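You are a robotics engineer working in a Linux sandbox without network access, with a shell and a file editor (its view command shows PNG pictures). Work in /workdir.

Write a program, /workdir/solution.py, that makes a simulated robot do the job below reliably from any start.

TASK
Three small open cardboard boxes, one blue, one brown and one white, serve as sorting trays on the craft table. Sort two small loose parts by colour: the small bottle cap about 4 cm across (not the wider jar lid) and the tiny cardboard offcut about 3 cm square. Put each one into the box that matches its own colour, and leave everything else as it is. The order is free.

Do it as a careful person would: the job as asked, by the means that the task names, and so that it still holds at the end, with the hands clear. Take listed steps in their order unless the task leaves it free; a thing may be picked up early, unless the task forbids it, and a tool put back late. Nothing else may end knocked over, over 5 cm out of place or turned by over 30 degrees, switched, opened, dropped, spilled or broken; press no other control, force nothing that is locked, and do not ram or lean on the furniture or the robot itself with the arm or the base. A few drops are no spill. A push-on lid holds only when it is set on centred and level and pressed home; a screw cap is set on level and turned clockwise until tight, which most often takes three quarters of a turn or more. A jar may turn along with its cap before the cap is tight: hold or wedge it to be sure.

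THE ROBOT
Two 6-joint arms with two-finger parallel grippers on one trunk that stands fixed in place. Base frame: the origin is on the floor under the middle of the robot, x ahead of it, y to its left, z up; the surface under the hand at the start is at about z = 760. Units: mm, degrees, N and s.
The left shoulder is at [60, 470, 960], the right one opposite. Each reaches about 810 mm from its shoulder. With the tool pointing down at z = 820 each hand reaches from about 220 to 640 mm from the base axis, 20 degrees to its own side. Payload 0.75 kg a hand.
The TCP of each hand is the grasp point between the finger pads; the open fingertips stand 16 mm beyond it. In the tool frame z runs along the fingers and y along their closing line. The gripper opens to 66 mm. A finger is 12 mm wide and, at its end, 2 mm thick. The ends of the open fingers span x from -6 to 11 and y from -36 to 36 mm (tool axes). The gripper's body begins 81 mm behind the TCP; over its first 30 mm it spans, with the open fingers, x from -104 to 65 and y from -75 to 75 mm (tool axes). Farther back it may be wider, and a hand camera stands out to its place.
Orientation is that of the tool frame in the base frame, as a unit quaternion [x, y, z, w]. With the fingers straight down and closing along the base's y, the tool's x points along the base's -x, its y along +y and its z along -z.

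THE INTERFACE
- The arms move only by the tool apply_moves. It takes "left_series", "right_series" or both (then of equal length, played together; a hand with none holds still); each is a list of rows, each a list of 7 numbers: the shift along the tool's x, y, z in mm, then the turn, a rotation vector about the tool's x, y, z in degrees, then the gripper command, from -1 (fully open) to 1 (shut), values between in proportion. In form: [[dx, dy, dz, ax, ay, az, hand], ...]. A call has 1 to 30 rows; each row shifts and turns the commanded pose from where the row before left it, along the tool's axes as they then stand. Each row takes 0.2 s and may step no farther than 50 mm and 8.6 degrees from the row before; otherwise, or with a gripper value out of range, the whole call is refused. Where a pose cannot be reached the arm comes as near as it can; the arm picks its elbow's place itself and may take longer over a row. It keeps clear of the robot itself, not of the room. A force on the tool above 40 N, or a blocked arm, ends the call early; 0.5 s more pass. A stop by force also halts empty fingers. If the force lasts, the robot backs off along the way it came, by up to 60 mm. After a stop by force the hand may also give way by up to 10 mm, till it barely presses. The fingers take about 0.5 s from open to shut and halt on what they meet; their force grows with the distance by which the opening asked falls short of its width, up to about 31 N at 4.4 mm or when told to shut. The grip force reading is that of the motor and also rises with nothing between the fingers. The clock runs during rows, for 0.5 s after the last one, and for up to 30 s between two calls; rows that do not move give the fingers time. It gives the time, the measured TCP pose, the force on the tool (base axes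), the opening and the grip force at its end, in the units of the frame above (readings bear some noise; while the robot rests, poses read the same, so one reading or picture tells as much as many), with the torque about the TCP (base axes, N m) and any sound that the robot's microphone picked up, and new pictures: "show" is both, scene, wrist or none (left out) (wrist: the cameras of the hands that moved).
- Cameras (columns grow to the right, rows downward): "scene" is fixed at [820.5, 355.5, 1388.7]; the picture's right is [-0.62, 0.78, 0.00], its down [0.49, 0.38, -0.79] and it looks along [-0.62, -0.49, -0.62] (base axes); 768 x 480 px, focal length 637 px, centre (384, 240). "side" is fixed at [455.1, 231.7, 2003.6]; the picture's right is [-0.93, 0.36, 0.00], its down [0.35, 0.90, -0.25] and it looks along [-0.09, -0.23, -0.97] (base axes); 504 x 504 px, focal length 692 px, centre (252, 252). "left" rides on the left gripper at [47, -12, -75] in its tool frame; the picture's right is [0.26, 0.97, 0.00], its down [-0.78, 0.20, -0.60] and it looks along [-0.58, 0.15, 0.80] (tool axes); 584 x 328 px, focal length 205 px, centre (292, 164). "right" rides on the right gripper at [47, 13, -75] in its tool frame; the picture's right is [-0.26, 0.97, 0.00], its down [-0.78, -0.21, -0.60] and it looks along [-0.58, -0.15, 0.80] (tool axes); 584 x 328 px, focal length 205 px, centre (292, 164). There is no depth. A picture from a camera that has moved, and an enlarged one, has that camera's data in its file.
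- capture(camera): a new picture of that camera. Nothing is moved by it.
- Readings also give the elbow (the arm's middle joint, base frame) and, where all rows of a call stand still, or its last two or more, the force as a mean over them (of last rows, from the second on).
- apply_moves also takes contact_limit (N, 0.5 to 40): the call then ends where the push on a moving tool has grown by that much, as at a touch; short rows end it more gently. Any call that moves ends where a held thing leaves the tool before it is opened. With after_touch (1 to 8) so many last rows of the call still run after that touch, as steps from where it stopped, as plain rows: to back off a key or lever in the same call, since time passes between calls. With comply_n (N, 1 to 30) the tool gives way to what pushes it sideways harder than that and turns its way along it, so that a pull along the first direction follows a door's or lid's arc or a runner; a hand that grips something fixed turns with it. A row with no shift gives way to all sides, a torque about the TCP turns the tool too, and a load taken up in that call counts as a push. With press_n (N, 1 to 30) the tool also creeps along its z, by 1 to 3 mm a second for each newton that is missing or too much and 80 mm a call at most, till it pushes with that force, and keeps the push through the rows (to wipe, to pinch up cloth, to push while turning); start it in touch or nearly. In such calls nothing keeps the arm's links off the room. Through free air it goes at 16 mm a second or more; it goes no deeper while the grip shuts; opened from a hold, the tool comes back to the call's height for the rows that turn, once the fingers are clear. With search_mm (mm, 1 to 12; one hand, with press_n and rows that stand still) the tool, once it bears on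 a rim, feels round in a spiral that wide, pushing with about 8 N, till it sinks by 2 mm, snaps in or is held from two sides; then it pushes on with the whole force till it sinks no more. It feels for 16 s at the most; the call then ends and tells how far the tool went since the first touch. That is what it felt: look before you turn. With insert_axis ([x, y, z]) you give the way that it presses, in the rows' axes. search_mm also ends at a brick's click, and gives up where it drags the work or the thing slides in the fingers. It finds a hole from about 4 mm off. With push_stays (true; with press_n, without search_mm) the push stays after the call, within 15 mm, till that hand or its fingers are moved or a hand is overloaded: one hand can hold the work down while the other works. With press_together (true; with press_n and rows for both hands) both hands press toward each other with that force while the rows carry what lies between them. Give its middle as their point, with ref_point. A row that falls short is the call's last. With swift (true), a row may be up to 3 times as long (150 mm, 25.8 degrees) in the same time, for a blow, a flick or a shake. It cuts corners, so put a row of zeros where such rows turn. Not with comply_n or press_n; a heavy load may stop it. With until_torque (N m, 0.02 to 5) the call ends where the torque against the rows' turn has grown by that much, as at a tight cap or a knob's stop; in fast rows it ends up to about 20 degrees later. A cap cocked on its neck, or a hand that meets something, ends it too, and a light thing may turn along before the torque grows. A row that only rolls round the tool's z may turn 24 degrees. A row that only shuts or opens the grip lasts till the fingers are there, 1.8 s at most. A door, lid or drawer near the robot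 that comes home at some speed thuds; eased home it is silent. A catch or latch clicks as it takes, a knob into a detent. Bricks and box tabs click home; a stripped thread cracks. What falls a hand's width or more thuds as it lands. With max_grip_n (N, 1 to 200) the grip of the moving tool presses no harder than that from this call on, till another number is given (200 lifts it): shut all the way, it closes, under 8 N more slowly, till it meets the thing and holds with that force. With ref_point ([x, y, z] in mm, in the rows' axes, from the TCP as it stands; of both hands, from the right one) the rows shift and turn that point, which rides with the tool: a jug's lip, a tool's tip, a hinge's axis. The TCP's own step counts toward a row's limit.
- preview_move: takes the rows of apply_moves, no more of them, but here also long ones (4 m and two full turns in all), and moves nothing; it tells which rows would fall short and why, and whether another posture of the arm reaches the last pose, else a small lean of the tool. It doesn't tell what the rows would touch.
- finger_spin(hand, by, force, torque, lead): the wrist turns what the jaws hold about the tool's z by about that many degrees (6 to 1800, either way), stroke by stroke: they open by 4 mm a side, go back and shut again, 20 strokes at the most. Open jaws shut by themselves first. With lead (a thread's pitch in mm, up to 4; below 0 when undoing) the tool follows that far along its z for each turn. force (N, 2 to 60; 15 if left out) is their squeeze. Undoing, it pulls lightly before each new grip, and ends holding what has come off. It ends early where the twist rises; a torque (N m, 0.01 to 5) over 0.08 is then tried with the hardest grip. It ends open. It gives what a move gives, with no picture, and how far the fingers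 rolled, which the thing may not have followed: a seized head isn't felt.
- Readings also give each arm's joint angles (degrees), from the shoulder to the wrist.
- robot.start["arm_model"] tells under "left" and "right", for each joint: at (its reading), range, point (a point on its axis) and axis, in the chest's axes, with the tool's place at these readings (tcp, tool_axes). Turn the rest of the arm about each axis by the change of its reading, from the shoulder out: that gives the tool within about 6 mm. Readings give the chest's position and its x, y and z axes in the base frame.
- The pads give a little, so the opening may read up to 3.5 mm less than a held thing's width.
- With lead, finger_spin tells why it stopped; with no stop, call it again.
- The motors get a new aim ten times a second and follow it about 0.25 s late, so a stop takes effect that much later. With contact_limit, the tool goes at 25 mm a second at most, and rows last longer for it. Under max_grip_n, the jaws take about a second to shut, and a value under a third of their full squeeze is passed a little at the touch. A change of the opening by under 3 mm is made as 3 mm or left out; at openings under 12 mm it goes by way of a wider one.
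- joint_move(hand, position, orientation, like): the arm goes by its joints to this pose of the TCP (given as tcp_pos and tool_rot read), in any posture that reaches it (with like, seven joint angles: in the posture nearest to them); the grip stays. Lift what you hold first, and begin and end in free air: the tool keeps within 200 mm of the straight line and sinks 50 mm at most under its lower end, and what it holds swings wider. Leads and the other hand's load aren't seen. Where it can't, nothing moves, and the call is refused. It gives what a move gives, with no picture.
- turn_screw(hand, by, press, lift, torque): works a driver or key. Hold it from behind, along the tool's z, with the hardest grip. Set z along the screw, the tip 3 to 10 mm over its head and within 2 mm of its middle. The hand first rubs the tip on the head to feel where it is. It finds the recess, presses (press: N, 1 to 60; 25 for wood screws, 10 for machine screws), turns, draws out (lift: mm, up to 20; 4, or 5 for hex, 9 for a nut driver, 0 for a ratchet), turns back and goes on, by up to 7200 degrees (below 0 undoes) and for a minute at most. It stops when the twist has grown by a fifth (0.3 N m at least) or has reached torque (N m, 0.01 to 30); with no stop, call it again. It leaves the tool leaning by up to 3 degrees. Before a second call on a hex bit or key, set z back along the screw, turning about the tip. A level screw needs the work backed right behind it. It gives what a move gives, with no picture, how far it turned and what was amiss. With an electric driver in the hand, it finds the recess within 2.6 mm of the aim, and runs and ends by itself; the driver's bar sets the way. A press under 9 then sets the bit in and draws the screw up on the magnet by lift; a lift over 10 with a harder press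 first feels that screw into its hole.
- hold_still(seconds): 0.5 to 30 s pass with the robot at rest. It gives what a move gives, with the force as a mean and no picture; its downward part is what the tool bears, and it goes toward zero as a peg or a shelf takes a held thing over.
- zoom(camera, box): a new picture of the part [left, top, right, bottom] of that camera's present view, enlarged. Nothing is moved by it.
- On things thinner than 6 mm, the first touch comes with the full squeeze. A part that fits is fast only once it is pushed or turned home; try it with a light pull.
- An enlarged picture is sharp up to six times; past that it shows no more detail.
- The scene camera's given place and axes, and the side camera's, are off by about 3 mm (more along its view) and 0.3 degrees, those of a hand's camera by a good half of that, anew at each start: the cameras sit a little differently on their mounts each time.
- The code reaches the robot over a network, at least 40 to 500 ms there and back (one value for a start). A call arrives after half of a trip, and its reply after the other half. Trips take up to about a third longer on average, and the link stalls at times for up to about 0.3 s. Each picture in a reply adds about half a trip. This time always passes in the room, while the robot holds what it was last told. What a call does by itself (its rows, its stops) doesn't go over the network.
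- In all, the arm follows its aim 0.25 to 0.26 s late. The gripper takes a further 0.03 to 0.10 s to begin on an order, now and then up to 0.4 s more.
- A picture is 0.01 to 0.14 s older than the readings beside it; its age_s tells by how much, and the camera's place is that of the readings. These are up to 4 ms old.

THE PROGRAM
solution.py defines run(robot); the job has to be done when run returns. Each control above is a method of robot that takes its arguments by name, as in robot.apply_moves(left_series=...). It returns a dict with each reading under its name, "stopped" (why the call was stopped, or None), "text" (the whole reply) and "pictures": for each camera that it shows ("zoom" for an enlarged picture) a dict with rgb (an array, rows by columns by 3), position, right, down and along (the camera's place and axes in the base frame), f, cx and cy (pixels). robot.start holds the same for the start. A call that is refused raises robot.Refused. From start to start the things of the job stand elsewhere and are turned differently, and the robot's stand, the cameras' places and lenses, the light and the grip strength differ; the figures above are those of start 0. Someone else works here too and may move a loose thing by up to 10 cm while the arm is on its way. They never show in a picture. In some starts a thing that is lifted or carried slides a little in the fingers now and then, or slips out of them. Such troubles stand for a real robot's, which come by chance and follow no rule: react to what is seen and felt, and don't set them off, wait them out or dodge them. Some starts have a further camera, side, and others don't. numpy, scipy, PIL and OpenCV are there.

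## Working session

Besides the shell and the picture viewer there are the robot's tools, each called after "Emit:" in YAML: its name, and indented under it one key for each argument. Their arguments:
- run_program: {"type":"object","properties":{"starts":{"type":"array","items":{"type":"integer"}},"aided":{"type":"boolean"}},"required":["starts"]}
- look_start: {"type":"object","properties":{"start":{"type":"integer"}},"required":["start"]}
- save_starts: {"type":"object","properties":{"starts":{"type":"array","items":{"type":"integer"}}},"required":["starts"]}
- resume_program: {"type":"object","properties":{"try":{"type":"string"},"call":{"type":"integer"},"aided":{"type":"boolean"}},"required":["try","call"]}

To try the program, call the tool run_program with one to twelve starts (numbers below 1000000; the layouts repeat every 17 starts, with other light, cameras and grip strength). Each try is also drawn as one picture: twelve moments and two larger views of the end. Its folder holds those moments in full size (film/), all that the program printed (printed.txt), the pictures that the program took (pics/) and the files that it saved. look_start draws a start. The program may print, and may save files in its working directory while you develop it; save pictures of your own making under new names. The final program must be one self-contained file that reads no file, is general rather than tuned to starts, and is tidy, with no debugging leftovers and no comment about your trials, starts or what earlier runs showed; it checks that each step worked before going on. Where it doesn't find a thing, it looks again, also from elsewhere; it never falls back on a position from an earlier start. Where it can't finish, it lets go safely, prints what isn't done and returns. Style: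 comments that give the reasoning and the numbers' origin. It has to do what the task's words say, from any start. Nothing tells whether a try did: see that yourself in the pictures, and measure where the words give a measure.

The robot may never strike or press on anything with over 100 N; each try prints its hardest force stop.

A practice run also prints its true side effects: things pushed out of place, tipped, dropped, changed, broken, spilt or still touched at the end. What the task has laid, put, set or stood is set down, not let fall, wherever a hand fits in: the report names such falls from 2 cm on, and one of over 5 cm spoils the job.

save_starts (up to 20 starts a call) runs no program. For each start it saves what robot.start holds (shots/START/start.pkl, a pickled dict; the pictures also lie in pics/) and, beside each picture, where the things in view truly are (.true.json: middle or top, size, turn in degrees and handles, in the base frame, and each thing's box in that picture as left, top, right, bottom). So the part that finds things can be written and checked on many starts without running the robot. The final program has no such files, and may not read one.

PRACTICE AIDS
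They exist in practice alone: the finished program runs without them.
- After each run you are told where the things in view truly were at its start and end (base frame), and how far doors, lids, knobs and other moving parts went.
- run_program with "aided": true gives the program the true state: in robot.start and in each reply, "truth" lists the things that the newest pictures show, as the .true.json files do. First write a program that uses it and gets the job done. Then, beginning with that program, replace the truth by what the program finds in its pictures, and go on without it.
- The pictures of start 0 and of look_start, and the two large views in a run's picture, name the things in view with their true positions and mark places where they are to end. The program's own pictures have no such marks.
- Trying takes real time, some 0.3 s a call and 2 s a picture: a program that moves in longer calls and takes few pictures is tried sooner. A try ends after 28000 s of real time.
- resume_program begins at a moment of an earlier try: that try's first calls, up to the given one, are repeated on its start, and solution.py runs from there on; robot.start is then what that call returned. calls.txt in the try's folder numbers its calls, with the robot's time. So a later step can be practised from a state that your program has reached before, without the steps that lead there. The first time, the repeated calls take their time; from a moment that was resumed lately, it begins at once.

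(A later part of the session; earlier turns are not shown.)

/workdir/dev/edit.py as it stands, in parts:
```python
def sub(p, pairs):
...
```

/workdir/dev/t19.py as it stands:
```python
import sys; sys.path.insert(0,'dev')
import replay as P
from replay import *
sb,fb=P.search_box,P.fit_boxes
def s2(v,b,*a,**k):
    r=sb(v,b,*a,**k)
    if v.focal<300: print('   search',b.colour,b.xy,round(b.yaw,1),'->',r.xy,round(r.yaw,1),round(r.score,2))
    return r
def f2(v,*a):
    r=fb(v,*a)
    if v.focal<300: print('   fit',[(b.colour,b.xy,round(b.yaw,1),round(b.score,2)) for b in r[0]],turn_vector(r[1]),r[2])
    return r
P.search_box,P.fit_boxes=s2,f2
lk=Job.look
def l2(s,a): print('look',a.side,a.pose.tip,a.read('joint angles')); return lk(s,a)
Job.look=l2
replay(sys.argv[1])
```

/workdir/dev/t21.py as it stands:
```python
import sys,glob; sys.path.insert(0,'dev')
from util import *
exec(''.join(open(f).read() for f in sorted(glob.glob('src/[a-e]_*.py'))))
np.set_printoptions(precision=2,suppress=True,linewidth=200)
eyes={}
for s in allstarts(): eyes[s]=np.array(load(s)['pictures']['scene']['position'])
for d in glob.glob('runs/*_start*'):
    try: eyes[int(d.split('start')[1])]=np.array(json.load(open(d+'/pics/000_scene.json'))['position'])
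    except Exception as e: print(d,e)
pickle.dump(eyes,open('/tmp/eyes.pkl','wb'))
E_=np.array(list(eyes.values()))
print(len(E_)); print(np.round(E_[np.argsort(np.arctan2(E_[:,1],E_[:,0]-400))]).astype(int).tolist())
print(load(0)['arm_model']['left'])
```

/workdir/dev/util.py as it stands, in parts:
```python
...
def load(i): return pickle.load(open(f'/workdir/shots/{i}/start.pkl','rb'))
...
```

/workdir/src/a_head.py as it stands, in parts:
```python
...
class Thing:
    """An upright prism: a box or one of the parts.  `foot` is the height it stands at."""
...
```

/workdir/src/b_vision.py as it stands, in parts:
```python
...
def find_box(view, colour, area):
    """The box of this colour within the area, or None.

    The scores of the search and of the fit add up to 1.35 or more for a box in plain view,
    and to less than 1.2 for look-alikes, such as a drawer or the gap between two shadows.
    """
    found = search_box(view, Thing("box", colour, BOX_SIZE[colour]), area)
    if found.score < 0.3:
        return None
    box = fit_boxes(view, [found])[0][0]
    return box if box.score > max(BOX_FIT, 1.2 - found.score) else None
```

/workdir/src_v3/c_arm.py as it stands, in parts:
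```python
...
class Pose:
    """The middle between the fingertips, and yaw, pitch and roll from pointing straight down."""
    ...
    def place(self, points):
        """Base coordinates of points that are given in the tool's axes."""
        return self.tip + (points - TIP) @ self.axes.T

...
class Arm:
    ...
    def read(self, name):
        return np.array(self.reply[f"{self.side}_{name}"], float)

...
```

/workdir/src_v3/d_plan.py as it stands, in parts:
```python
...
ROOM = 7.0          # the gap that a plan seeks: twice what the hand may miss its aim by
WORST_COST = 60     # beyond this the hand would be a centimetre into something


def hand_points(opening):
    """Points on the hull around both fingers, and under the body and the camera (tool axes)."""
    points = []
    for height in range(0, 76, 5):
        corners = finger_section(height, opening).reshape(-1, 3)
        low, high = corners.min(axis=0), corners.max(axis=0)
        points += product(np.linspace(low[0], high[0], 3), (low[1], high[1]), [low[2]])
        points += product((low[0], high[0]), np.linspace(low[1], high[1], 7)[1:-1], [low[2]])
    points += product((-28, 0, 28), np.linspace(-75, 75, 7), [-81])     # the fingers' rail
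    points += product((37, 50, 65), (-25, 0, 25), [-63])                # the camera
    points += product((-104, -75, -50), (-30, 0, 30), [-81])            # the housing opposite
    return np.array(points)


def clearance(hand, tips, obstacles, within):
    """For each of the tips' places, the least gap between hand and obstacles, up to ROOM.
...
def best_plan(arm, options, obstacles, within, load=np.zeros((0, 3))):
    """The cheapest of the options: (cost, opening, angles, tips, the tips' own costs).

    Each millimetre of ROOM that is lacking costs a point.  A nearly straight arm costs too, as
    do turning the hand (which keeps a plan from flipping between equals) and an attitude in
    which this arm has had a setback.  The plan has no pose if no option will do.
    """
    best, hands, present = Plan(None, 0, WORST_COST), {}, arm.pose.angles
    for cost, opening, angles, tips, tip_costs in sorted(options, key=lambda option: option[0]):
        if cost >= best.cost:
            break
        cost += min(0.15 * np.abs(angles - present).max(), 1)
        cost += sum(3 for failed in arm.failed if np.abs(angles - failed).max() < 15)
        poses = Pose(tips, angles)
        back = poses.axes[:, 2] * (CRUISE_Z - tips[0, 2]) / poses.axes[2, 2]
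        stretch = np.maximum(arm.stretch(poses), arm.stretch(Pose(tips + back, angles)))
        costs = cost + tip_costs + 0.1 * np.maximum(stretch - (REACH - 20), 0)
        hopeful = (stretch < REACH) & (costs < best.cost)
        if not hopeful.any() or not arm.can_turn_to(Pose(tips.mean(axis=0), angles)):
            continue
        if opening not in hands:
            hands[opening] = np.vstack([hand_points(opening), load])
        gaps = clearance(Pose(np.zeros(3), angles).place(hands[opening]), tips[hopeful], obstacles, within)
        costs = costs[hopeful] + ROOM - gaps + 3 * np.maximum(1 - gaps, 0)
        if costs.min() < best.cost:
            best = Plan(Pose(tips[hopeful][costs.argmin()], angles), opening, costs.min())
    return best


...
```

```bash
cd /workdir && python3 - <<'E'
import sys; sys.path.insert(0,'dev')
from edit import sub
sub('src/d_plan.py',[('''WORST_COST = 60     # beyond this the hand would be a centimetre into something
''','''WORST_COST = 60     # beyond this the hand would be a centimetre into something
# The slab that carries the arms, with the margin by which the robot keeps clear of it.
STAND = Thing("stand", "black", (370, 1300, 65), np.zeros(2))
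'''),
('''    points += product((-104, -75, -50), (-30, 0, 30), [-81])            # the housing opposite
''','''    points += product((-104, -75, -50), (-30, 0, 30), [-81, -125])      # the housing, also on its way in
'''),
('''        gaps = clearance(Pose(np.zeros(3), angles).place(hands[opening]), tips[hopeful], obstacles, within)
''','''        hand = Pose(np.zeros(3), angles).place(hands[opening])
        gaps = clearance(hand, tips[hopeful], [*obstacles, STAND], within)
''')])
E
sed -n 1,40p dev/t7.py | cut -c1-200; sleep 200; cut -c1-1200 /tmp/t20.txt
```

```text
import sys,time; sys.path.insert(0,'dev')
from util import *
import glob
exec(''.join(open(f).read() for f in sorted(glob.glob('src/[a-e]_*.py'))))
np.set_printoptions(precision=0,suppress=True)
N={'blue':'blue cardboard box','brown':'brown cardboard box','white':'white cardboard box','cap':'cap','offcut':'cardboard offcut'}
class R: pass
def setup(i):
    t=truth(i); r=R(); r.start=load(i); job=Job(r)
    job.boxes={c:Thing('box',c,BOX_SIZE[c],np.array(t[N[c]]['centre'][:2]),t[N[c]]['yaw']) for c in BOX_SIZE}
    for n,c in PART_COLOUR.items(): job.parts[n]=Thing(n,c,PART_SIZE[n],np.array(t[N[n]]['centre'][:2]),t[N[n]]['yaw']-3,score=1)
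    return job
def show(job,n):
    t0=time.time(); part=job.parts[n]; box=job.boxes[part.colour]
    arm=job.choose_arm(n); g=job.grasp_plan(arm,n)
    if g.pose is None: return 999,f'{n} {part.xy} no grasp'
    ld=load_of(part,g.pose,part.size[0]); p=job.release_plan(arm,n,ld); q=job.release_plan(job.other(arm),n,ld)
    relay=p.cost>HAND_OVER_COST+q.cost
    if relay: p=q
    if p.pose is None: return 999,f'{n} box {box.xy} no release'
    cg=clearance(g.pose.place(hand_points(g.opening))-g.pose.tip,g.pose.tip[None],job.boxes.values(),None)[0]
    cp=clearance(p.pose.place(np.vstack([hand_points(p.opening),ld]))-p.pose.tip,p.pose.tip[None],job.boxes.values(),box)[0]
    a2=job.other(arm) if relay else arm
    return max(g.cost,p.cost),f'{n:6} {part.xy} {arm.side[0]} grasp {g.pose.angles} o{g.opening} c{g.cost:.1f} gap{cg:.0f} st{arm.stretch(g.pose):.0f} | {"RELAY" if relay else ""} {box.xy} rel {p.pose
def gap(a,b):
    ring=lambda t:np.vstack([np.linspace(p,q,12) for p,q in zip(t.ring(0),np.roll(t.ring(0),1,0))])
    return min(a.outside(ring(b)).min(),b.outside(ring(a)).min())
def rnd(k):
    rng=np.random.default_rng(k); job=setup(k%17); things=[*job.parts.values(),*job.boxes.values()]
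    j=rng.integers(4); t=things[j]; xy=t.xy
    while True:
        a=rng.uniform(0,6.3); t.xy=xy+rng.uniform(40,100)*np.array([np.cos(a),np.sin(a)])
        if all(gap(t,o)>10 for o in things if o is not t) and t.xy[0]>240: break
    return (k%17,j,*show(job,['cap','offcut'][j%2]))
if len(sys.argv)==1:
    for i in range(17):
        job=setup(i)
        for n in PART_COLOUR: print(i,show(job,n)[1])
else:
    from multiprocessing import Pool
```

```bash
cd /workdir && for i in $(seq 56); do pgrep -f t20.py >/dev/null || break; sleep 10; done; cut -c1-1500 /tmp/t20.txt
```

```text
scene 338 true [[0.32 0.56 0.63 0.8 ]
 [0.62 0.71 0.75 0.88]] [1.   1.4  1.48 1.66]
 low true []
 false [((0,), 'brown', 0.24, 0.7, 1, 201), ((1,), 'brown', 0.38, 0.5, 1, 601), ((5,), 'brown', 0.44, 0.44, 1, 534), ((7,), 'brown', 0.34, 0.53, 1, 521), ((8,), 'brown', 0.23, 0.63, 1, 484), ((9,), 'brown', 0.21, 0.62, 1, 229), ((13,), 'white', 0.49, 0.5, 0, 10), ((18,), 'brown', 0.23, 0.66, 1, 261), ((23,), 'blue', 0.35, 0.5, 1, 272), ((28,), 'brown', 0.27, 0.65, 1, 229), ((32,), 'white', 0.28, 0.54, 1, 433), ((101,), 'brown', 0.37, 0.56, 1, 584), ((102,), 'brown', 0.3, 0.66, 1, 224), ((109,), 'brown', 0.4, 0.46, 1, 550), ((112,), 'brown', 0.25, 0.66, 1, 216), ((119,), 'brown', 0.22, 0.64, 1, 537), ((122,), 'brown', 0.29, 0.67, 1, 499), ((129,), 'brown', 0.22, 0.7, 1, 471), ((133,), 'brown', 0.21, 0.94, 1, 530), ((133,), 'white', 0.54, 0.31, 0, 278), ((133,), 'white', 0.54, 0.31, 1, 278), ((137,), 'brown', 0.32, 0.65, 1, 251), ((138,), 'brown', 0.31, 0.54, 1, 494), ((138,), 'white', 0.36, 0.5, 1, 312), ((139,), 'brown', 0.33, 0.56, 1, 553), (('012_start2', 2), 'white', 0.27, 0.53, 1, 509), (('012_start5', 1), 'brown', 0.45, 0.43, 1, 540), (('012_start5', 1), 'white', 0.32, 0.5, 1, 210), (('012_start5',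 2), 'blue', 0.26, 0.6, 1, 390), (('012_start5', 2), 'brown', 0.45, 0.56, 1, 542), (('012_start5', 2), 'white', 0.33, 0.5, 1, 184), (('012_start5', 3), 'brown', 0.45, 0.43, 1, 535), (('012_start8', 1), 'brown', 0.22, 0.68, 1, 486), (('012_start8', 2), 'brown', 0.23, 0.82, 1, 460), (('012_start8', 3), 'brown', 0.23, 0.69, 1, 474), (('013_start204', 1), 'brown', 0.23, 0.65, 1, 22
hand 221 true [[0.2  0.24 0.3  0.52]
 [0.47 0.61 0.68 0.93]] [0.86 0.97 1.09 1.44]
 low true [(('012_start15', 74), 'brown', 0.48, np.float64(0.47)), (('012_start5', 49), 'blue', 0.4, np.float64(0.58))]
 false [(('012_start15', 26), 'white', 0.31, 0.83, 0, 25), (('012_start15', 47), 'white', 0.3, 0.8, 0, 25), (('012_start5', 9), 'white', 0.23, 0.67, 1, 226), (('012_start5', 147), 'white', 0.38, 0.42, 0, 428), (('012_start5', 147), 'white', 0.38, 0.42, 1, 428), (('012_start5', 149), 'white', 0.34, 0.47, 1, 195), (('012_start5', 153), 'white', 0.21, 0.62, 1, 225), (('012_start5', 158), 'brown', 0.21, 0.71, 0, 19), (('012_start6', 18), 'white', 0.22, 0.68, 0, 22), (('012_start8', 79), 'brown', 0.23, 0.62, 0, 35), (('013_start213', 5), 'brown', 0.26, 0.79, 0, 14), (('013_start214', 13), 'blue', 0.3, 1.0, 0, 13), (('013_start214', 71), 'white', 0.3, 0.7, 0, 22), (('013_start214', 73), 'white', 0.27, 0.59, 1, 236), (('013_start214', 79), 'blue', 0.31, 1.0, 0, 13), (('013_start214', 102), 'brown', 0.24, 0.68, 0, 492), (('013_start214', 102), 'brown', 0.24, 0.68, 1, 492), (('013_start220', 16), 'white', 0.22, 0.73, 0, 20)]
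```

```bash
cd /workdir && sed -i 's/    if found.score < 0.3:/    if found.score < 0.35:/' src/b_vision.py && python3 dev/t7.py | cut -c1-190 | awk '{c=0; for(i=1;i<=NF;i++) if($i ~ /^c[0-9]/){v=substr($i,2)+0; if(v>c)c=v}; if(c>6) print}'; timeout 400 python3 dev/t7.py 136 | tail -8 | cut -c1-200; ./build.sh dev
```

```text
0 cap    [ 370. -150.] r grasp [0. 0. 0.] o58.0 c0.1 gap7 st448 |  [543. -20.] rel [  4. -28.   8.] d[ 6.  9. 13.] c12.0 gap1.2 st578 3.0s
8 offcut [325. 167.] l grasp [-13.   0.   0.] o52.5 c1.1 gap7 st406 |  [552.  54.] rel [-59. -20.   4.] d[ 6. -3.  6.] c8.8 gap3.8 st580 1.8s
14 cap    [ 420. -100.] r grasp [0. 0. 0.] o58.0 c0.1 gap7 st519 |  [520. -37.] rel [-76.  16.  12.] d[12.  6. 11.] c9.2 gap3.6 st577 2.8s
[ 4.  6.  9. 11. 23.] 0
14 2 cap    [ 420. -100.] r grasp [0. 0. 0.] o58.0 c0.1 gap7 st519 |  [593.  -4.] rel [ 14. -36.   8.] d[-18.   0.  14.] c50.0 gap-8.3 st573 1.5s
11 3 offcut [365.  65.] l grasp [-11.   0.   0.] o52.5 c1.1 gap7 st510 |  [587.  50.] rel [-15. -28.  -4.] d[-6. -3.  8.] c28.4 gap-3.1 st576 1.4s
1284 solution.py
```

Emit:
run_program:
  starts: [224,241,258,226,227,229]
  aided: true

```text
start 224: the program ran to its end; ended at 213 s after 122 calls; force stops 0; side effects: none; picture: runs/018_start224/film.png
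truly, at the start (base frame, mm): lid middle [320.0, -100.0, 768.0], turned -90.0 degrees; blue cardboard box middle [457.0, -98.0, 785.0], turned -67.0 degrees; cardboard offcut middle [344.0, 115.0, 762.0], turned 32.0 degrees; brown cardboard box middle [425.0, 101.0, 785.0], turned -103.0 degrees; white cardboard box middle [420.0, -250.0, 795.0], turned -90.0 degrees; ribbed cardboard piece middle [612.0, 17.0, 766.0], turned -165.0 degrees; smooth cardboard piece middle [604.0, -9.0, 762.0], turned 179.0 degrees; lid middle [535.0, 385.0, 767.0], turned -90.0 degrees; blue cardboard drawer middle [607.0, -376.0, 852.0], slid to 0.0 (shut 0.0, open 82.0); taped cardboard square middle [684.0, 244.0, 762.0], turned -167.0 degrees; glue jar middle [640.0, 385.0, 794.0], turned -90.0 degrees
truly, at the end (base frame, mm): lid middle [461.0, -96.0, 772.0], turned -65.0 degrees; blue cardboard box middle [458.0, -97.0, 785.0], turned -66.0 degrees; cardboard offcut middle [426.0, 98.0, 766.0], turned 171.0 degrees; brown cardboard box middle [424.0, 96.0, 785.0], turned -103.0 degrees; white cardboard box middle [420.0, -250.0, 795.0], turned -90.0 degrees; blue cardboard drawer middle [607.0, -376.0, 852.0], slid to 0.0 (shut 0.0, open 82.0); lid middle [535.0, 385.0, 767.0], turned -90.0 degrees; yellow cardboard drawer middle [607.0, -465.0, 852.0], slid to 0.0 (shut 0.0, open 82.0); cardboard drawer organiser middle [615.0, -465.0, 829.0], turned -90.0 degrees; white cardboard drawer middle [607.0, -376.0, 787.0], slid to 0.0 (shut 0.0, open 82.0); red cardboard drawer middle [607.0, -555.0, 852.0], slid to 0.0 (shut 0.0, open 82.0); green cardboard drawer middle [607.0, -465.0, 787.0], slid to 0.0 (shut 0.0, open 82.0); gummed tape strip middle [565.0, 535.0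, 761.0], its own corners [[543.0, 581.0, 763.0], [539.0, 491.0, 763.0], [587.0, 489.0, 763.0], [591.0, 579.0, 763.0]], 100% lying open; glue jar middle [640.0, 385.0, 794.0], turned -90.0 degrees
truly, parts that move: blue cardboard drawer slides from 0 (shut) to 82 (open) mm: 0 at the start, 0 to 0 on the way, 0 at the end; yellow cardboard drawer slides from 0 (shut) to 82 (open) mm: 0 at the start, 0 to 0 on the way, 0 at the end; white cardboard drawer slides from 0 (shut) to 82 (open) mm: 0 at the start, 0 to 0 on the way, 0 at the end; red cardboard drawer slides from 0 (shut) to 82 (open) mm: 0 at the start, 0 to 0 on the way, 0 at the end; green cardboard drawer slides from 0 (shut) to 82 (open) mm: 0 at the start, 0 to 0 on the way, 0 at the end
The offcut is in the brown box.
The cap is in the blue box.

start 241: the program ran to its end; ended at 257 s after 142 calls; force stops 0; side effects: none; picture: runs/018_start241/film.png
truly, at the start (base frame, mm): lid middle [320.0, -100.0, 768.0], turned -90.0 degrees; blue cardboard box middle [457.0, -98.0, 785.0], turned -67.0 degrees; cardboard offcut middle [344.0, 115.0, 762.0], turned 32.0 degrees; brown cardboard box middle [425.0, 101.0, 785.0], turned -103.0 degrees; white cardboard box middle [420.0, -250.0, 795.0], turned -90.0 degrees; blue cardboard drawer middle [607.0, -376.0, 852.0], slid to 0.0 (shut 0.0, open 82.0); smooth cardboard piece middle [604.0, -9.0, 762.0], turned 179.0 degrees; ribbed cardboard piece middle [612.0, 17.0, 766.0], turned -165.0 degrees; lid middle [535.0, 385.0, 767.0], turned -90.0 degrees
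truly, at the end (base frame, mm): lid middle [456.0, -98.0, 772.0], turned -46.0 degrees; blue cardboard box middle [458.0, -97.0, 785.0], turned -67.0 degrees; cardboard offcut middle [423.0, 96.0, 766.0], turned 172.0 degrees; brown cardboard box middle [423.0, 97.0, 785.0], turned -103.0 degrees; white cardboard box middle [420.0, -250.0, 795.0], turned -90.0 degrees; blue cardboard drawer middle [607.0, -376.0, 852.0], slid to 0.0 (shut 0.0, open 82.0); lid middle [535.0, 385.0, 767.0], turned -90.0 degrees; yellow cardboard drawer middle [607.0, -465.0, 852.0], slid to 0.0 (shut 0.0, open 82.0); narrow card strip middle [477.0, 524.0, 761.0], turned -94.0 degrees; narrow card strip middle [505.0, 530.0, 761.0], turned -87.0 degrees; cardboard drawer organiser middle [615.0, -465.0, 829.0], turned -90.0 degrees; red cardboard drawer middle [607.0, -555.0, 852.0], slid to 0.0 (shut 0.0, open 82.0); white cardboard drawer middle [607.0, -376.0, 787.0], slid to 0.0 (shut 0.0, open 82.0); green cardboard drawer middle [607.0, -465.0, 787.0], slid to 0.0 (shut 0.0, open 82.0); gummed tape strip middle [565.0, 535.0, 761.0], its own corners [[543.0, 581.0, 763.0], [539.0, 491.0, 763.0], [587.0, 489.0, 763.0], [591.0, 579.0, 763.0]], 100% lying open; glue jar middle [640.0, 385.0, 794.0], turned -90.0 degrees
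truly, parts that move: blue cardboard drawer slides from 0 (shut) to 82 (open) mm: 0 at the start, 0 to 0 on the way, 0 at the end; white cardboard drawer slides from 0 (shut) to 82 (open) mm: 0 at the start, 0 to 0 on the way, 0 at the end; red cardboard drawer slides from 0 (shut) to 82 (open) mm: 0 at the start, 0 to 0 on the way, 0 at the end; brown cardboard drawer slides from 0 (shut) to 82 (open) mm: 0 at the start, 0 to 0 on the way, 0 at the end; yellow cardboard drawer slides from 0 (shut) to 82 (open) mm: 0 at the start, 0 to 0 on the way, 0 at the end; green cardboard drawer slides from 0 (shut) to 82 (open) mm: 0 at the start, 0 to 0 on the way, 0 at the end
Setback: the white box has been moved
The offcut is in the brown box.
The cap is in the blue box.

start 258: the program ran to its end; ended at 217 s after 127 calls; force stops 0; side effects: none; picture: runs/018_start258/film.png
truly, at the start (base frame, mm): lid middle [320.0, -100.0, 768.0], turned -90.0 degrees; blue cardboard box middle [457.0, -98.0, 785.0], turned -67.0 degrees; cardboard offcut middle [344.0, 115.0, 762.0], turned 32.0 degrees; brown cardboard box middle [425.0, 101.0, 785.0], turned -103.0 degrees; white cardboard box middle [420.0, -250.0, 795.0], turned -90.0 degrees; blue cardboard drawer middle [607.0, -376.0, 852.0], slid to 0.0 (shut 0.0, open 82.0); smooth cardboard piece middle [604.0, -9.0, 762.0], turned 179.0 degrees; white cardboard drawer middle [607.0, -376.0, 787.0], slid to 0.0 (shut 0.0, open 82.0); ribbed cardboard piece middle [612.0, 17.0, 766.0], turned -165.0 degrees; yellow cardboard drawer middle [607.0, -465.0, 852.0], slid to 0.0 (shut 0.0, open 82.0); lid middle [535.0, 385.0, 767.0], turned -90.0 degrees; cardboard drawer organiser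 middle [615.0, -465.0, 829.0], turned -90.0 degrees; taped cardboard square middle [684.0, 244.0, 762.0], turned -167.0 degrees; glue brush middle [752.0, -208.0, 765.0], turned 69.0 degrees
truly, at the end (base frame, mm): lid middle [460.0, -93.0, 772.0], turned 125.0 degrees; blue cardboard box middle [457.0, -98.0, 785.0], turned -67.0 degrees; cardboard offcut middle [432.0, 101.0, 766.0], turned 170.0 degrees; brown cardboard box middle [425.0, 104.0, 785.0], turned -103.0 degrees; white cardboard box middle [420.0, -250.0, 795.0], turned -90.0 degrees; blue cardboard drawer middle [607.0, -376.0, 852.0], slid to 0.0 (shut 0.0, open 82.0); lid middle [535.0, 385.0, 767.0], turned -90.0 degrees; narrow card strip middle [477.0, 524.0, 761.0], turned -94.0 degrees; yellow cardboard drawer middle [607.0, -465.0, 852.0], slid to 0.0 (shut 0.0, open 82.0); narrow card strip middle [505.0, 530.0, 761.0], turned -87.0 degrees; cardboard drawer organiser middle [615.0, -465.0, 829.0], turned -90.0 degrees; white cardboard drawer middle [607.0, -376.0, 787.0], slid to 0.0 (shut 0.0, open 82.0); red cardboard drawer middle [607.0, -555.0, 852.0], slid to 0.0 (shut 0.0, open 82.0); green cardboard drawer middle [607.0, -465.0, 787.0], slid to 0.0 (shut 0.0, open 82.0); gummed tape strip middle [565.0, 535.0, 761.0], its own corners [[543.0, 581.0, 763.0], [539.0, 491.0, 763.0], [587.0, 489.0, 763.0], [591.0, 579.0, 763.0]], 100% lying open; glue jar middle [640.0, 385.0, 794.0], turned -90.0 degrees
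truly, parts that move: blue cardboard drawer slides from 0 (shut) to 82 (open) mm: 0 at the start, 0 to 0 on the way, 0 at the end; white cardboard drawer slides from 0 (shut) to 82 (open) mm: 0 at the start, 0 to 0 on the way, 0 at the end; yellow cardboard drawer slides from 0 (shut) to 82 (open) mm: 0 at the start, 0 to 0 on the way, 0 at the end; red cardboard drawer slides from 0 (shut) to 82 (open) mm: 0 at the start, 0 to 0 on the way, 0 at the end; green cardboard drawer slides from 0 (shut) to 82 (open) mm: 0 at the start, 0 to 0 on the way, 0 at the end
Setback: the blue box is not under the hand
The offcut is in the brown box.
The cap is in the blue box.

start 226: the program ran to its end; ended at 187 s after 108 calls; force stops 0; side effects: none; picture: runs/018_start226/film.png
truly, at the start (base frame, mm): lid middle [320.0, 0.0, 768.0], turned -90.0 degrees; blue cardboard box middle [417.0, -9.0, 785.0], turned 48.0 degrees; cardboard offcut middle [249.0, 109.0, 762.0], turned 45.0 degrees; brown cardboard box middle [417.0, 159.0, 785.0], turned 94.0 degrees; white cardboard box middle [420.0, -150.0, 795.0], turned -90.0 degrees; blue cardboard drawer middle [607.0, -276.0, 852.0], slid to 0.0 (shut 0.0, open 82.0); ribbed cardboard piece middle [612.0, 117.0, 766.0], turned -165.0 degrees; smooth cardboard piece middle [604.0, 91.0, 762.0], turned 179.0 degrees
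truly, at the end (base frame, mm): lid middle [422.0, -2.0, 772.0], turned -132.0 degrees; blue cardboard box middle [417.0, -9.0, 785.0], turned 48.0 degrees; cardboard offcut middle [413.0, 158.0, 766.0], turned 4.0 degrees; brown cardboard box middle [419.0, 154.0, 785.0], turned 94.0 degrees; yellow cardboard drawer middle [607.0, -365.0, 852.0], slid to 0.0 (shut 0.0, open 82.0); white cardboard box middle [420.0, -150.0, 795.0], turned -90.0 degrees; red cardboard drawer middle [607.0, -455.0, 852.0], slid to 0.0 (shut 0.0, open 82.0); blue cardboard drawer middle [607.0, -276.0, 852.0], slid to 0.0 (shut 0.0, open 82.0); cardboard drawer organiser middle [615.0, -365.0, 829.0], turned -90.0 degrees; lid middle [535.0, 485.0, 767.0], turned -90.0 degrees; green cardboard drawer middle [607.0, -365.0, 787.0], slid to 0.0 (shut 0.0, open 82.0); eraser middle [495.0, -585.0, 766.0], turned -80.0 degrees; brown cardboard drawer middle [607.0, -455.0, 787.0], slid to 0.0 (shut 0.0, open 82.0); white cardboard drawer middle [607.0, -276.0, 787.0], slid to 0.0 (shut 0.0, open 82.0)
truly, parts that move: blue cardboard drawer slides from 0 (shut) to 82 (open) mm: 0 at the start, 0 to 0 on the way, 0 at the end; yellow cardboard drawer slides from 0 (shut) to 82 (open) mm: 0 at the start, 0 to 0 on the way, 0 at the end; red cardboard drawer slides from 0 (shut) to 82 (open) mm: 0 at the start, 0 to 0 on the way, 0 at the end; green cardboard drawer slides from 0 (shut) to 82 (open) mm: 0 at the start, 0 to 0 on the way, 0 at the end; brown cardboard drawer slides from 0 (shut) to 82 (open) mm: 0 at the start, 0 to 0 on the way, 0 at the end; white cardboard drawer slides from 0 (shut) to 82 (open) mm: 0 at the start, 0 to 0 on the way, 0 at the end
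The offcut is in the brown box.
The cap is in the blue box.

start 227: the program ran to its end; ended at 166 s after 103 calls; force stops 0; side effects: none; picture: runs/018_start227/film.png
truly, at the start (base frame, mm): lid middle [370.0, -150.0, 768.0], turned -90.0 degrees; blue cardboard box middle [409.0, -37.0, 785.0], turned -45.0 degrees; cardboard offcut middle [344.0, 91.0, 762.0], turned -95.0 degrees; brown cardboard box middle [452.0, 147.0, 785.0], turned 168.0 degrees; white cardboard box middle [470.0, -300.0, 795.0], turned -90.0 degrees; lid middle [585.0, 335.0, 767.0], turned -90.0 degrees; smooth cardboard piece middle [654.0, -59.0, 762.0], turned 179.0 degrees; ribbed cardboard piece middle [662.0, -33.0, 766.0], turned -165.0 degrees
truly, at the end (base frame, mm): lid middle [406.0, -36.0, 772.0], turned -45.0 degrees; blue cardboard box middle [408.0, -38.0, 785.0], turned -45.0 degrees; cardboard offcut middle [456.0, 146.0, 766.0], turned -12.0 degrees; brown cardboard box middle [456.0, 145.0, 785.0], turned 168.0 degrees; white cardboard box middle [470.0, -300.0, 795.0], turned -90.0 degrees; narrow card strip middle [527.0, 474.0, 761.0], turned -94.0 degrees; lid middle [585.0, 335.0, 767.0], turned -90.0 degrees; narrow card strip middle [555.0, 480.0, 761.0], turned -87.0 degrees; blue cardboard drawer middle [657.0, -425.0, 852.0], slid to 0.0 (shut 0.0, open 82.0); yellow cardboard drawer middle [657.0, -515.0, 852.0], slid to 0.0 (shut 0.0, open 82.0)
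truly, parts that move: blue cardboard drawer slides from 0 (shut) to 82 (open) mm: 0 at the start, 0 to 0 on the way, 0 at the end; yellow cardboard drawer slides from 0 (shut) to 82 (open) mm: 0 at the start, 0 to 0 on the way, 0 at the end; white cardboard drawer slides from 0 (shut) to 82 (open) mm: 0 at the start, 0 to 0 on the way, 0 at the end
The offcut is in the brown box.
The cap is in the blue box.

start 229: the program ran to its end; ended at 199 s after 101 calls; force stops 0; side effects: none; picture: runs/018_start229/film.png
truly, at the start (base frame, mm): lid middle [420.0, -100.0, 768.0], turned -90.0 degrees; blue cardboard box middle [520.0, -84.0, 785.0], turned -77.0 degrees; cardboard offcut middle [325.0, 166.0, 762.0], turned 80.0 degrees; brown cardboard box middle [552.0, 54.0, 785.0], turned -149.0 degrees; white cardboard box middle [520.0, -250.0, 795.0], turned -90.0 degrees; lid middle [635.0, 385.0, 767.0], turned -90.0 degrees; ribbed cardboard piece middle [712.0, 17.0, 766.0], turned -165.0 degrees; smooth cardboard piece middle [704.0, -9.0, 762.0], turned 179.0 degrees
truly, at the end (base frame, mm): lid middle [525.0, -82.0, 772.0], turned -76.0 degrees; blue cardboard box middle [520.0, -84.0, 785.0], turned -77.0 degrees; cardboard offcut middle [562.0, 44.0, 766.0], turned 34.0 degrees; brown cardboard box middle [549.0, 54.0, 785.0], turned -149.0 degrees; white cardboard box middle [520.0, -250.0, 795.0], turned -90.0 degrees; narrow card strip middle [577.0, 524.0, 761.0], turned -94.0 degrees
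truly, parts that move: blue cardboard drawer slides from 0 (shut) to 82 (open) mm: 0 at the start, 0 to 0 on the way, 0 at the end; white cardboard drawer slides from 0 (shut) to 82 (open) mm: 0 at the start, 0 to 0 on the way, 0 at the end; yellow cardboard drawer slides from 0 (shut) to 82 (open) mm: 0 at the start, 0 to 0 on the way, 0 at the end; green cardboard drawer slides from 0 (shut) to 82 (open) mm: 0 at the start, 0 to 0 on the way, 0 at the end
The offcut is in the brown box.
The cap is in the blue box.
```

```bash
cd /workdir && grep -v "^  mv" runs/018_start258/dev.txt | grep -B8 "not under" | cut -c1-170; grep -v "^  mv" runs/018_start241/dev.txt | grep -B9 "has been moved" | grep -v "plan_\|search"| cut -c1-210; grep "^SURVEY" runs/018_start241/dev.txt | cut -c1-150; N=$(grep -v "^  mv" runs/018_start258/dev.txt | grep -B1 "not under" | grep -o "LOOK#[0-9]*" | tr -dc 0-9); python3 dev/ov.py runs/018_start258 /tmp/a1.png $N; python3 - <<'E'
import pickle,cv2,numpy as np
L=[];i=0
txt=open('runs/018_start241/dev.txt').read().split('has been moved')[0]
nscene=txt.count('\nWATCH')+txt.count('\nSURVEY')+1
for n,k,r in pickle.load(open('runs/018_start241/log.pkl','rb')):
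    if n=='capture' and k['camera']=='scene': L.append(r['pictures']['scene']['rgb'][...,::-1])
sv=[i for i,l in enumerate([l for l in txt.split('\n') if l[:5] in('WATCH','SURVE')]) if l[0]=='S'][-1]
a=cv2.imread('/tmp/a1.png')[:480,:876]
cv2.imwrite('/tmp/a.png',np.hstack([cv2.resize(x,None,fx=0.8,fy=0.8) for x in (a,L[sv],L[nscene-1])]))
E
```

```text
LOWER False [ 319.8 -102.   765.5][-9.9 -0.6  0.5] goal [ 319.8 -102.2  765. ][-10.   0.   0.]
SHUT 32.6 13.6 [ 320.  -103.2  763.7][-9.8 -0.7  0.1]
plan_release right plan [455.7 -98.8 767.1][23.4  0.   0. ] o40 c2.0 0.1s
WATCH 0.9s
LOOK#90 [ 0.9  2.1 -7. ] [-1.  -2.9 -1.8] sd[0.7 0.6 0.7] ['box/bl [455.9 -99.1] 113.3 s0.94', 'box/wh [ 418.3 -250.6] 89.7 s0.62'] 0.7s
plan_release right plan [455.9 -99.1 767.1][23.3  0.   0. ] o40 c1.1 0.1s
WATCH 0.8s
LOOK#93 [ 0.9  2.1 -7. ] [-1.  -2.9 -1.8] sd[0.7 0.6 0.7] [] 0.7s
Setback: the blue box is not under the hand
LOOK#76 [ 1.   1.4 -6.9] [ 4.6  1.6 -1.3] sd[0.8 0.9 0.9] ['box/bl [460.2 -93.4] 113.4 s0.81'] 1.0s
OPEN 58.0 58.0
Setback: the white box has been moved
SURVEY ['box/br [429.  104.1] 76.3 s0.91', 'off/br [348.2 117. ] 27.0 s0.74', 'cap/bl [322.2 -98.5] 0.0 s0.78'] 12.2s
SURVEY ['box/br [429.5 103.5] 77.1 s0.78', 'box/bl [460.2 -93.8] 113.6 s1.00', 'box/wh [ 464.6 -334.3] 22.0 s0.83', 'off/br [655.2 265.2] 9.0 s0.28', 
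SURVEY ['box/br [429.5 103.5] 77.1 s0.78', 'box/bl [460.2 -93.4] 113.4 s0.81', 'off/br [656.5 266. ] 12.0 s0.28', 'cap/bl [322.2 -98.5] 0.0 s0.76'] 6.
SURVEY ['box/br [428.3 103. ] 76.6 s0.71', 'box/bl [461.2 -92.2] 113.0 s0.96', 'box/wh [ 421.8 -244.7] 89.9 s0.80', 'off/br [662.5 227.5] 15.0 s0.14',
```

View /tmp/a.png

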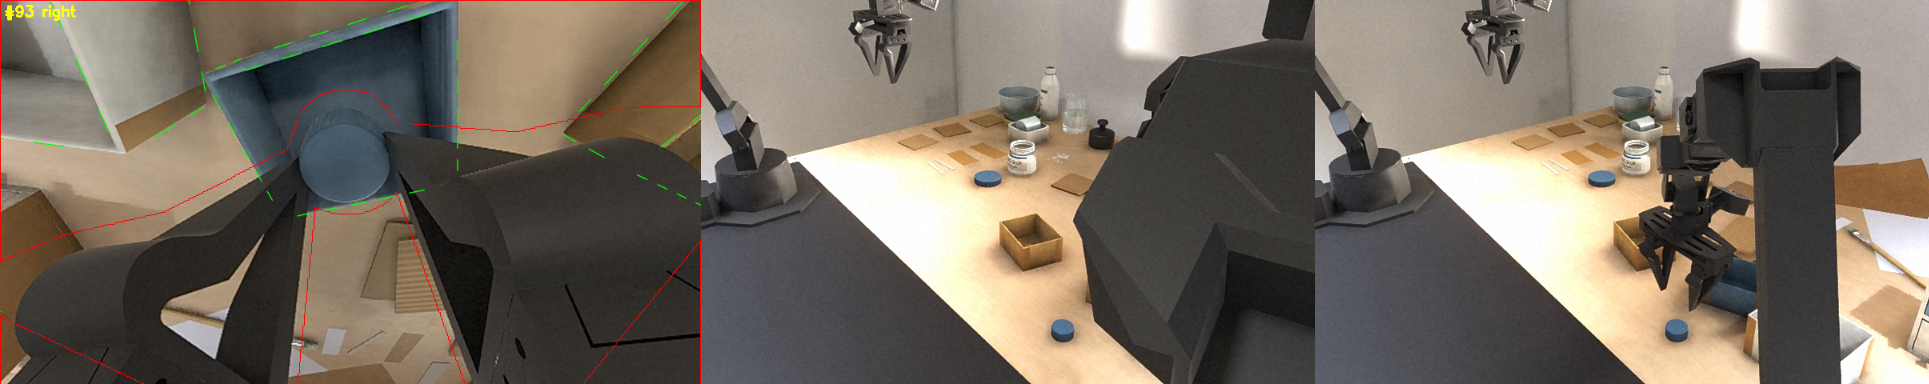

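```bash
cd /workdir && python3 dev/t19.py runs/018_start258 | grep -A7 "look right \[45.* 82[0-9]" | head -9 | cut -c1-170; grep "^LOOK" runs/018_start241/dev.txt | head -9 | cut -c1-220; python3 dev/t21.py >/dev/null; python3 dev/t22.py | grep "^241\|^2[0-9][0-9]"; N=$(grep "^LOOK.*box/wh" runs/018_start241/dev.txt | head -2 | grep -o "LOOK#[0-9]*" | tr -dc '0-9\n'); python3 dev/ov.py runs/018_start241 /tmp/a.png $N
```

```text
look right [455.2 -99.  826.2] [44.  46.   0.  59.9 -2.1 73.4 14. ]
   search blue [455.9 -99.1] 113.3 -> [458.4 -99.1] 111.3 0.37
   search brown [424.6 101. ] 76.8 -> [399.6  76. ] 70.8 0.0
   search white [ 418.3 -250.6] 89.7 -> [ 420.8 -250.6] 91.7 0.11
   fit [('blue', array([456.2, -99. ]), np.float64(112.2), np.float64(0.47))] [ 0.1 -0.1  0.3] [-1.8 -0.5 -0.2]
look right [ 402.5 -253.4  940.6] [33.3 11.5  0.  94.9 -2.2 72.3 27.3]
   search blue [455.9 -99.1] 113.3 -> [455.9 -99.1] 113.3 0.51
   search brown [424.6 101. ] 76.8 -> [447.1  76. ] 70.8 0.0
--
LOOK#6 [ 2.9 -1.1 -2.4] [4.2 6.9 0.1] sd[1.3 2.1 1.4] ['box/br [428.8 103.7] 76.4 s1.00'] 1.9s
LOOK#9 [ 3.1  0.  -2.6] [8.5 7.2 0.9] sd[1.2 1.1 1. ] ['box/br [428.4 103.5] 76.5 s0.93', 'box/bl [462.5 -93.4] 113.0 s0.81'] 3.4s
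LOOK#12 [ 1.4 -0.  -5.9] [2.7 2.6 0.2] sd[1.3 1.8 1.6] ['box/bl [462.3 -93.6] 113.3 s0.94', 'box/wh [ 424.8 -246.5] 90.4 s1.00'] 1.8s
LOOK#15 [ 3.  -0.9 -2.6] [8.5 7.7 2.3] sd[1.2 0.9 0.9] ['box/br [428.  103.5] 76.5 s1.00'] 0.9s
LOOK#17 [ 2.7 -1.4 -2.3] [11.3  4.4  5. ] sd[0.6 0.7 0.7] ['box/br [428.5 104.6] 76.7 s1.00', 'box/bl [460.2 -93.8] 113.6 s1.00'] 1.2s
LOOK#24 [ 2.7 -1.4 -2.4] [10.5  3.9  5.1] sd[0.7 0.7 0.7] ['box/br [428.7 104.7] 77.0 s1.00'] 0.6s
LOOK#30 [ 2.7 -1.4 -2.6] [9.7 3.4 5.2] sd[0.8 0.8 0.8] ['box/br [428.9 104.9] 77.2 s0.71'] 0.6s
LOOK#44 [ 2.8 -1.  -2.5] [6.2 5.8 4.5] sd[0.9 0.7 0.8] ['box/br [429.7 104.3] 77.0 s1.00'] 0.7s
LOOK#48 [ 2.9 -0.7 -2.6] [6.6 5.3 4.1] sd[1.  0.6 0.7] ['box/br [429.7 104.4] 77.1 s1.00'] 1.0s
241 [-117. -524. 1314.] right [0.2  0.51 0.5 ] [25. 10. 40.]
218 [ 419.  649. 1346.] left [0. 0. 0.] [22. 39. 32.]
214 [ 313.  653. 1330.] left [0.47 0.   0.94] [14. 36. 17.]
```

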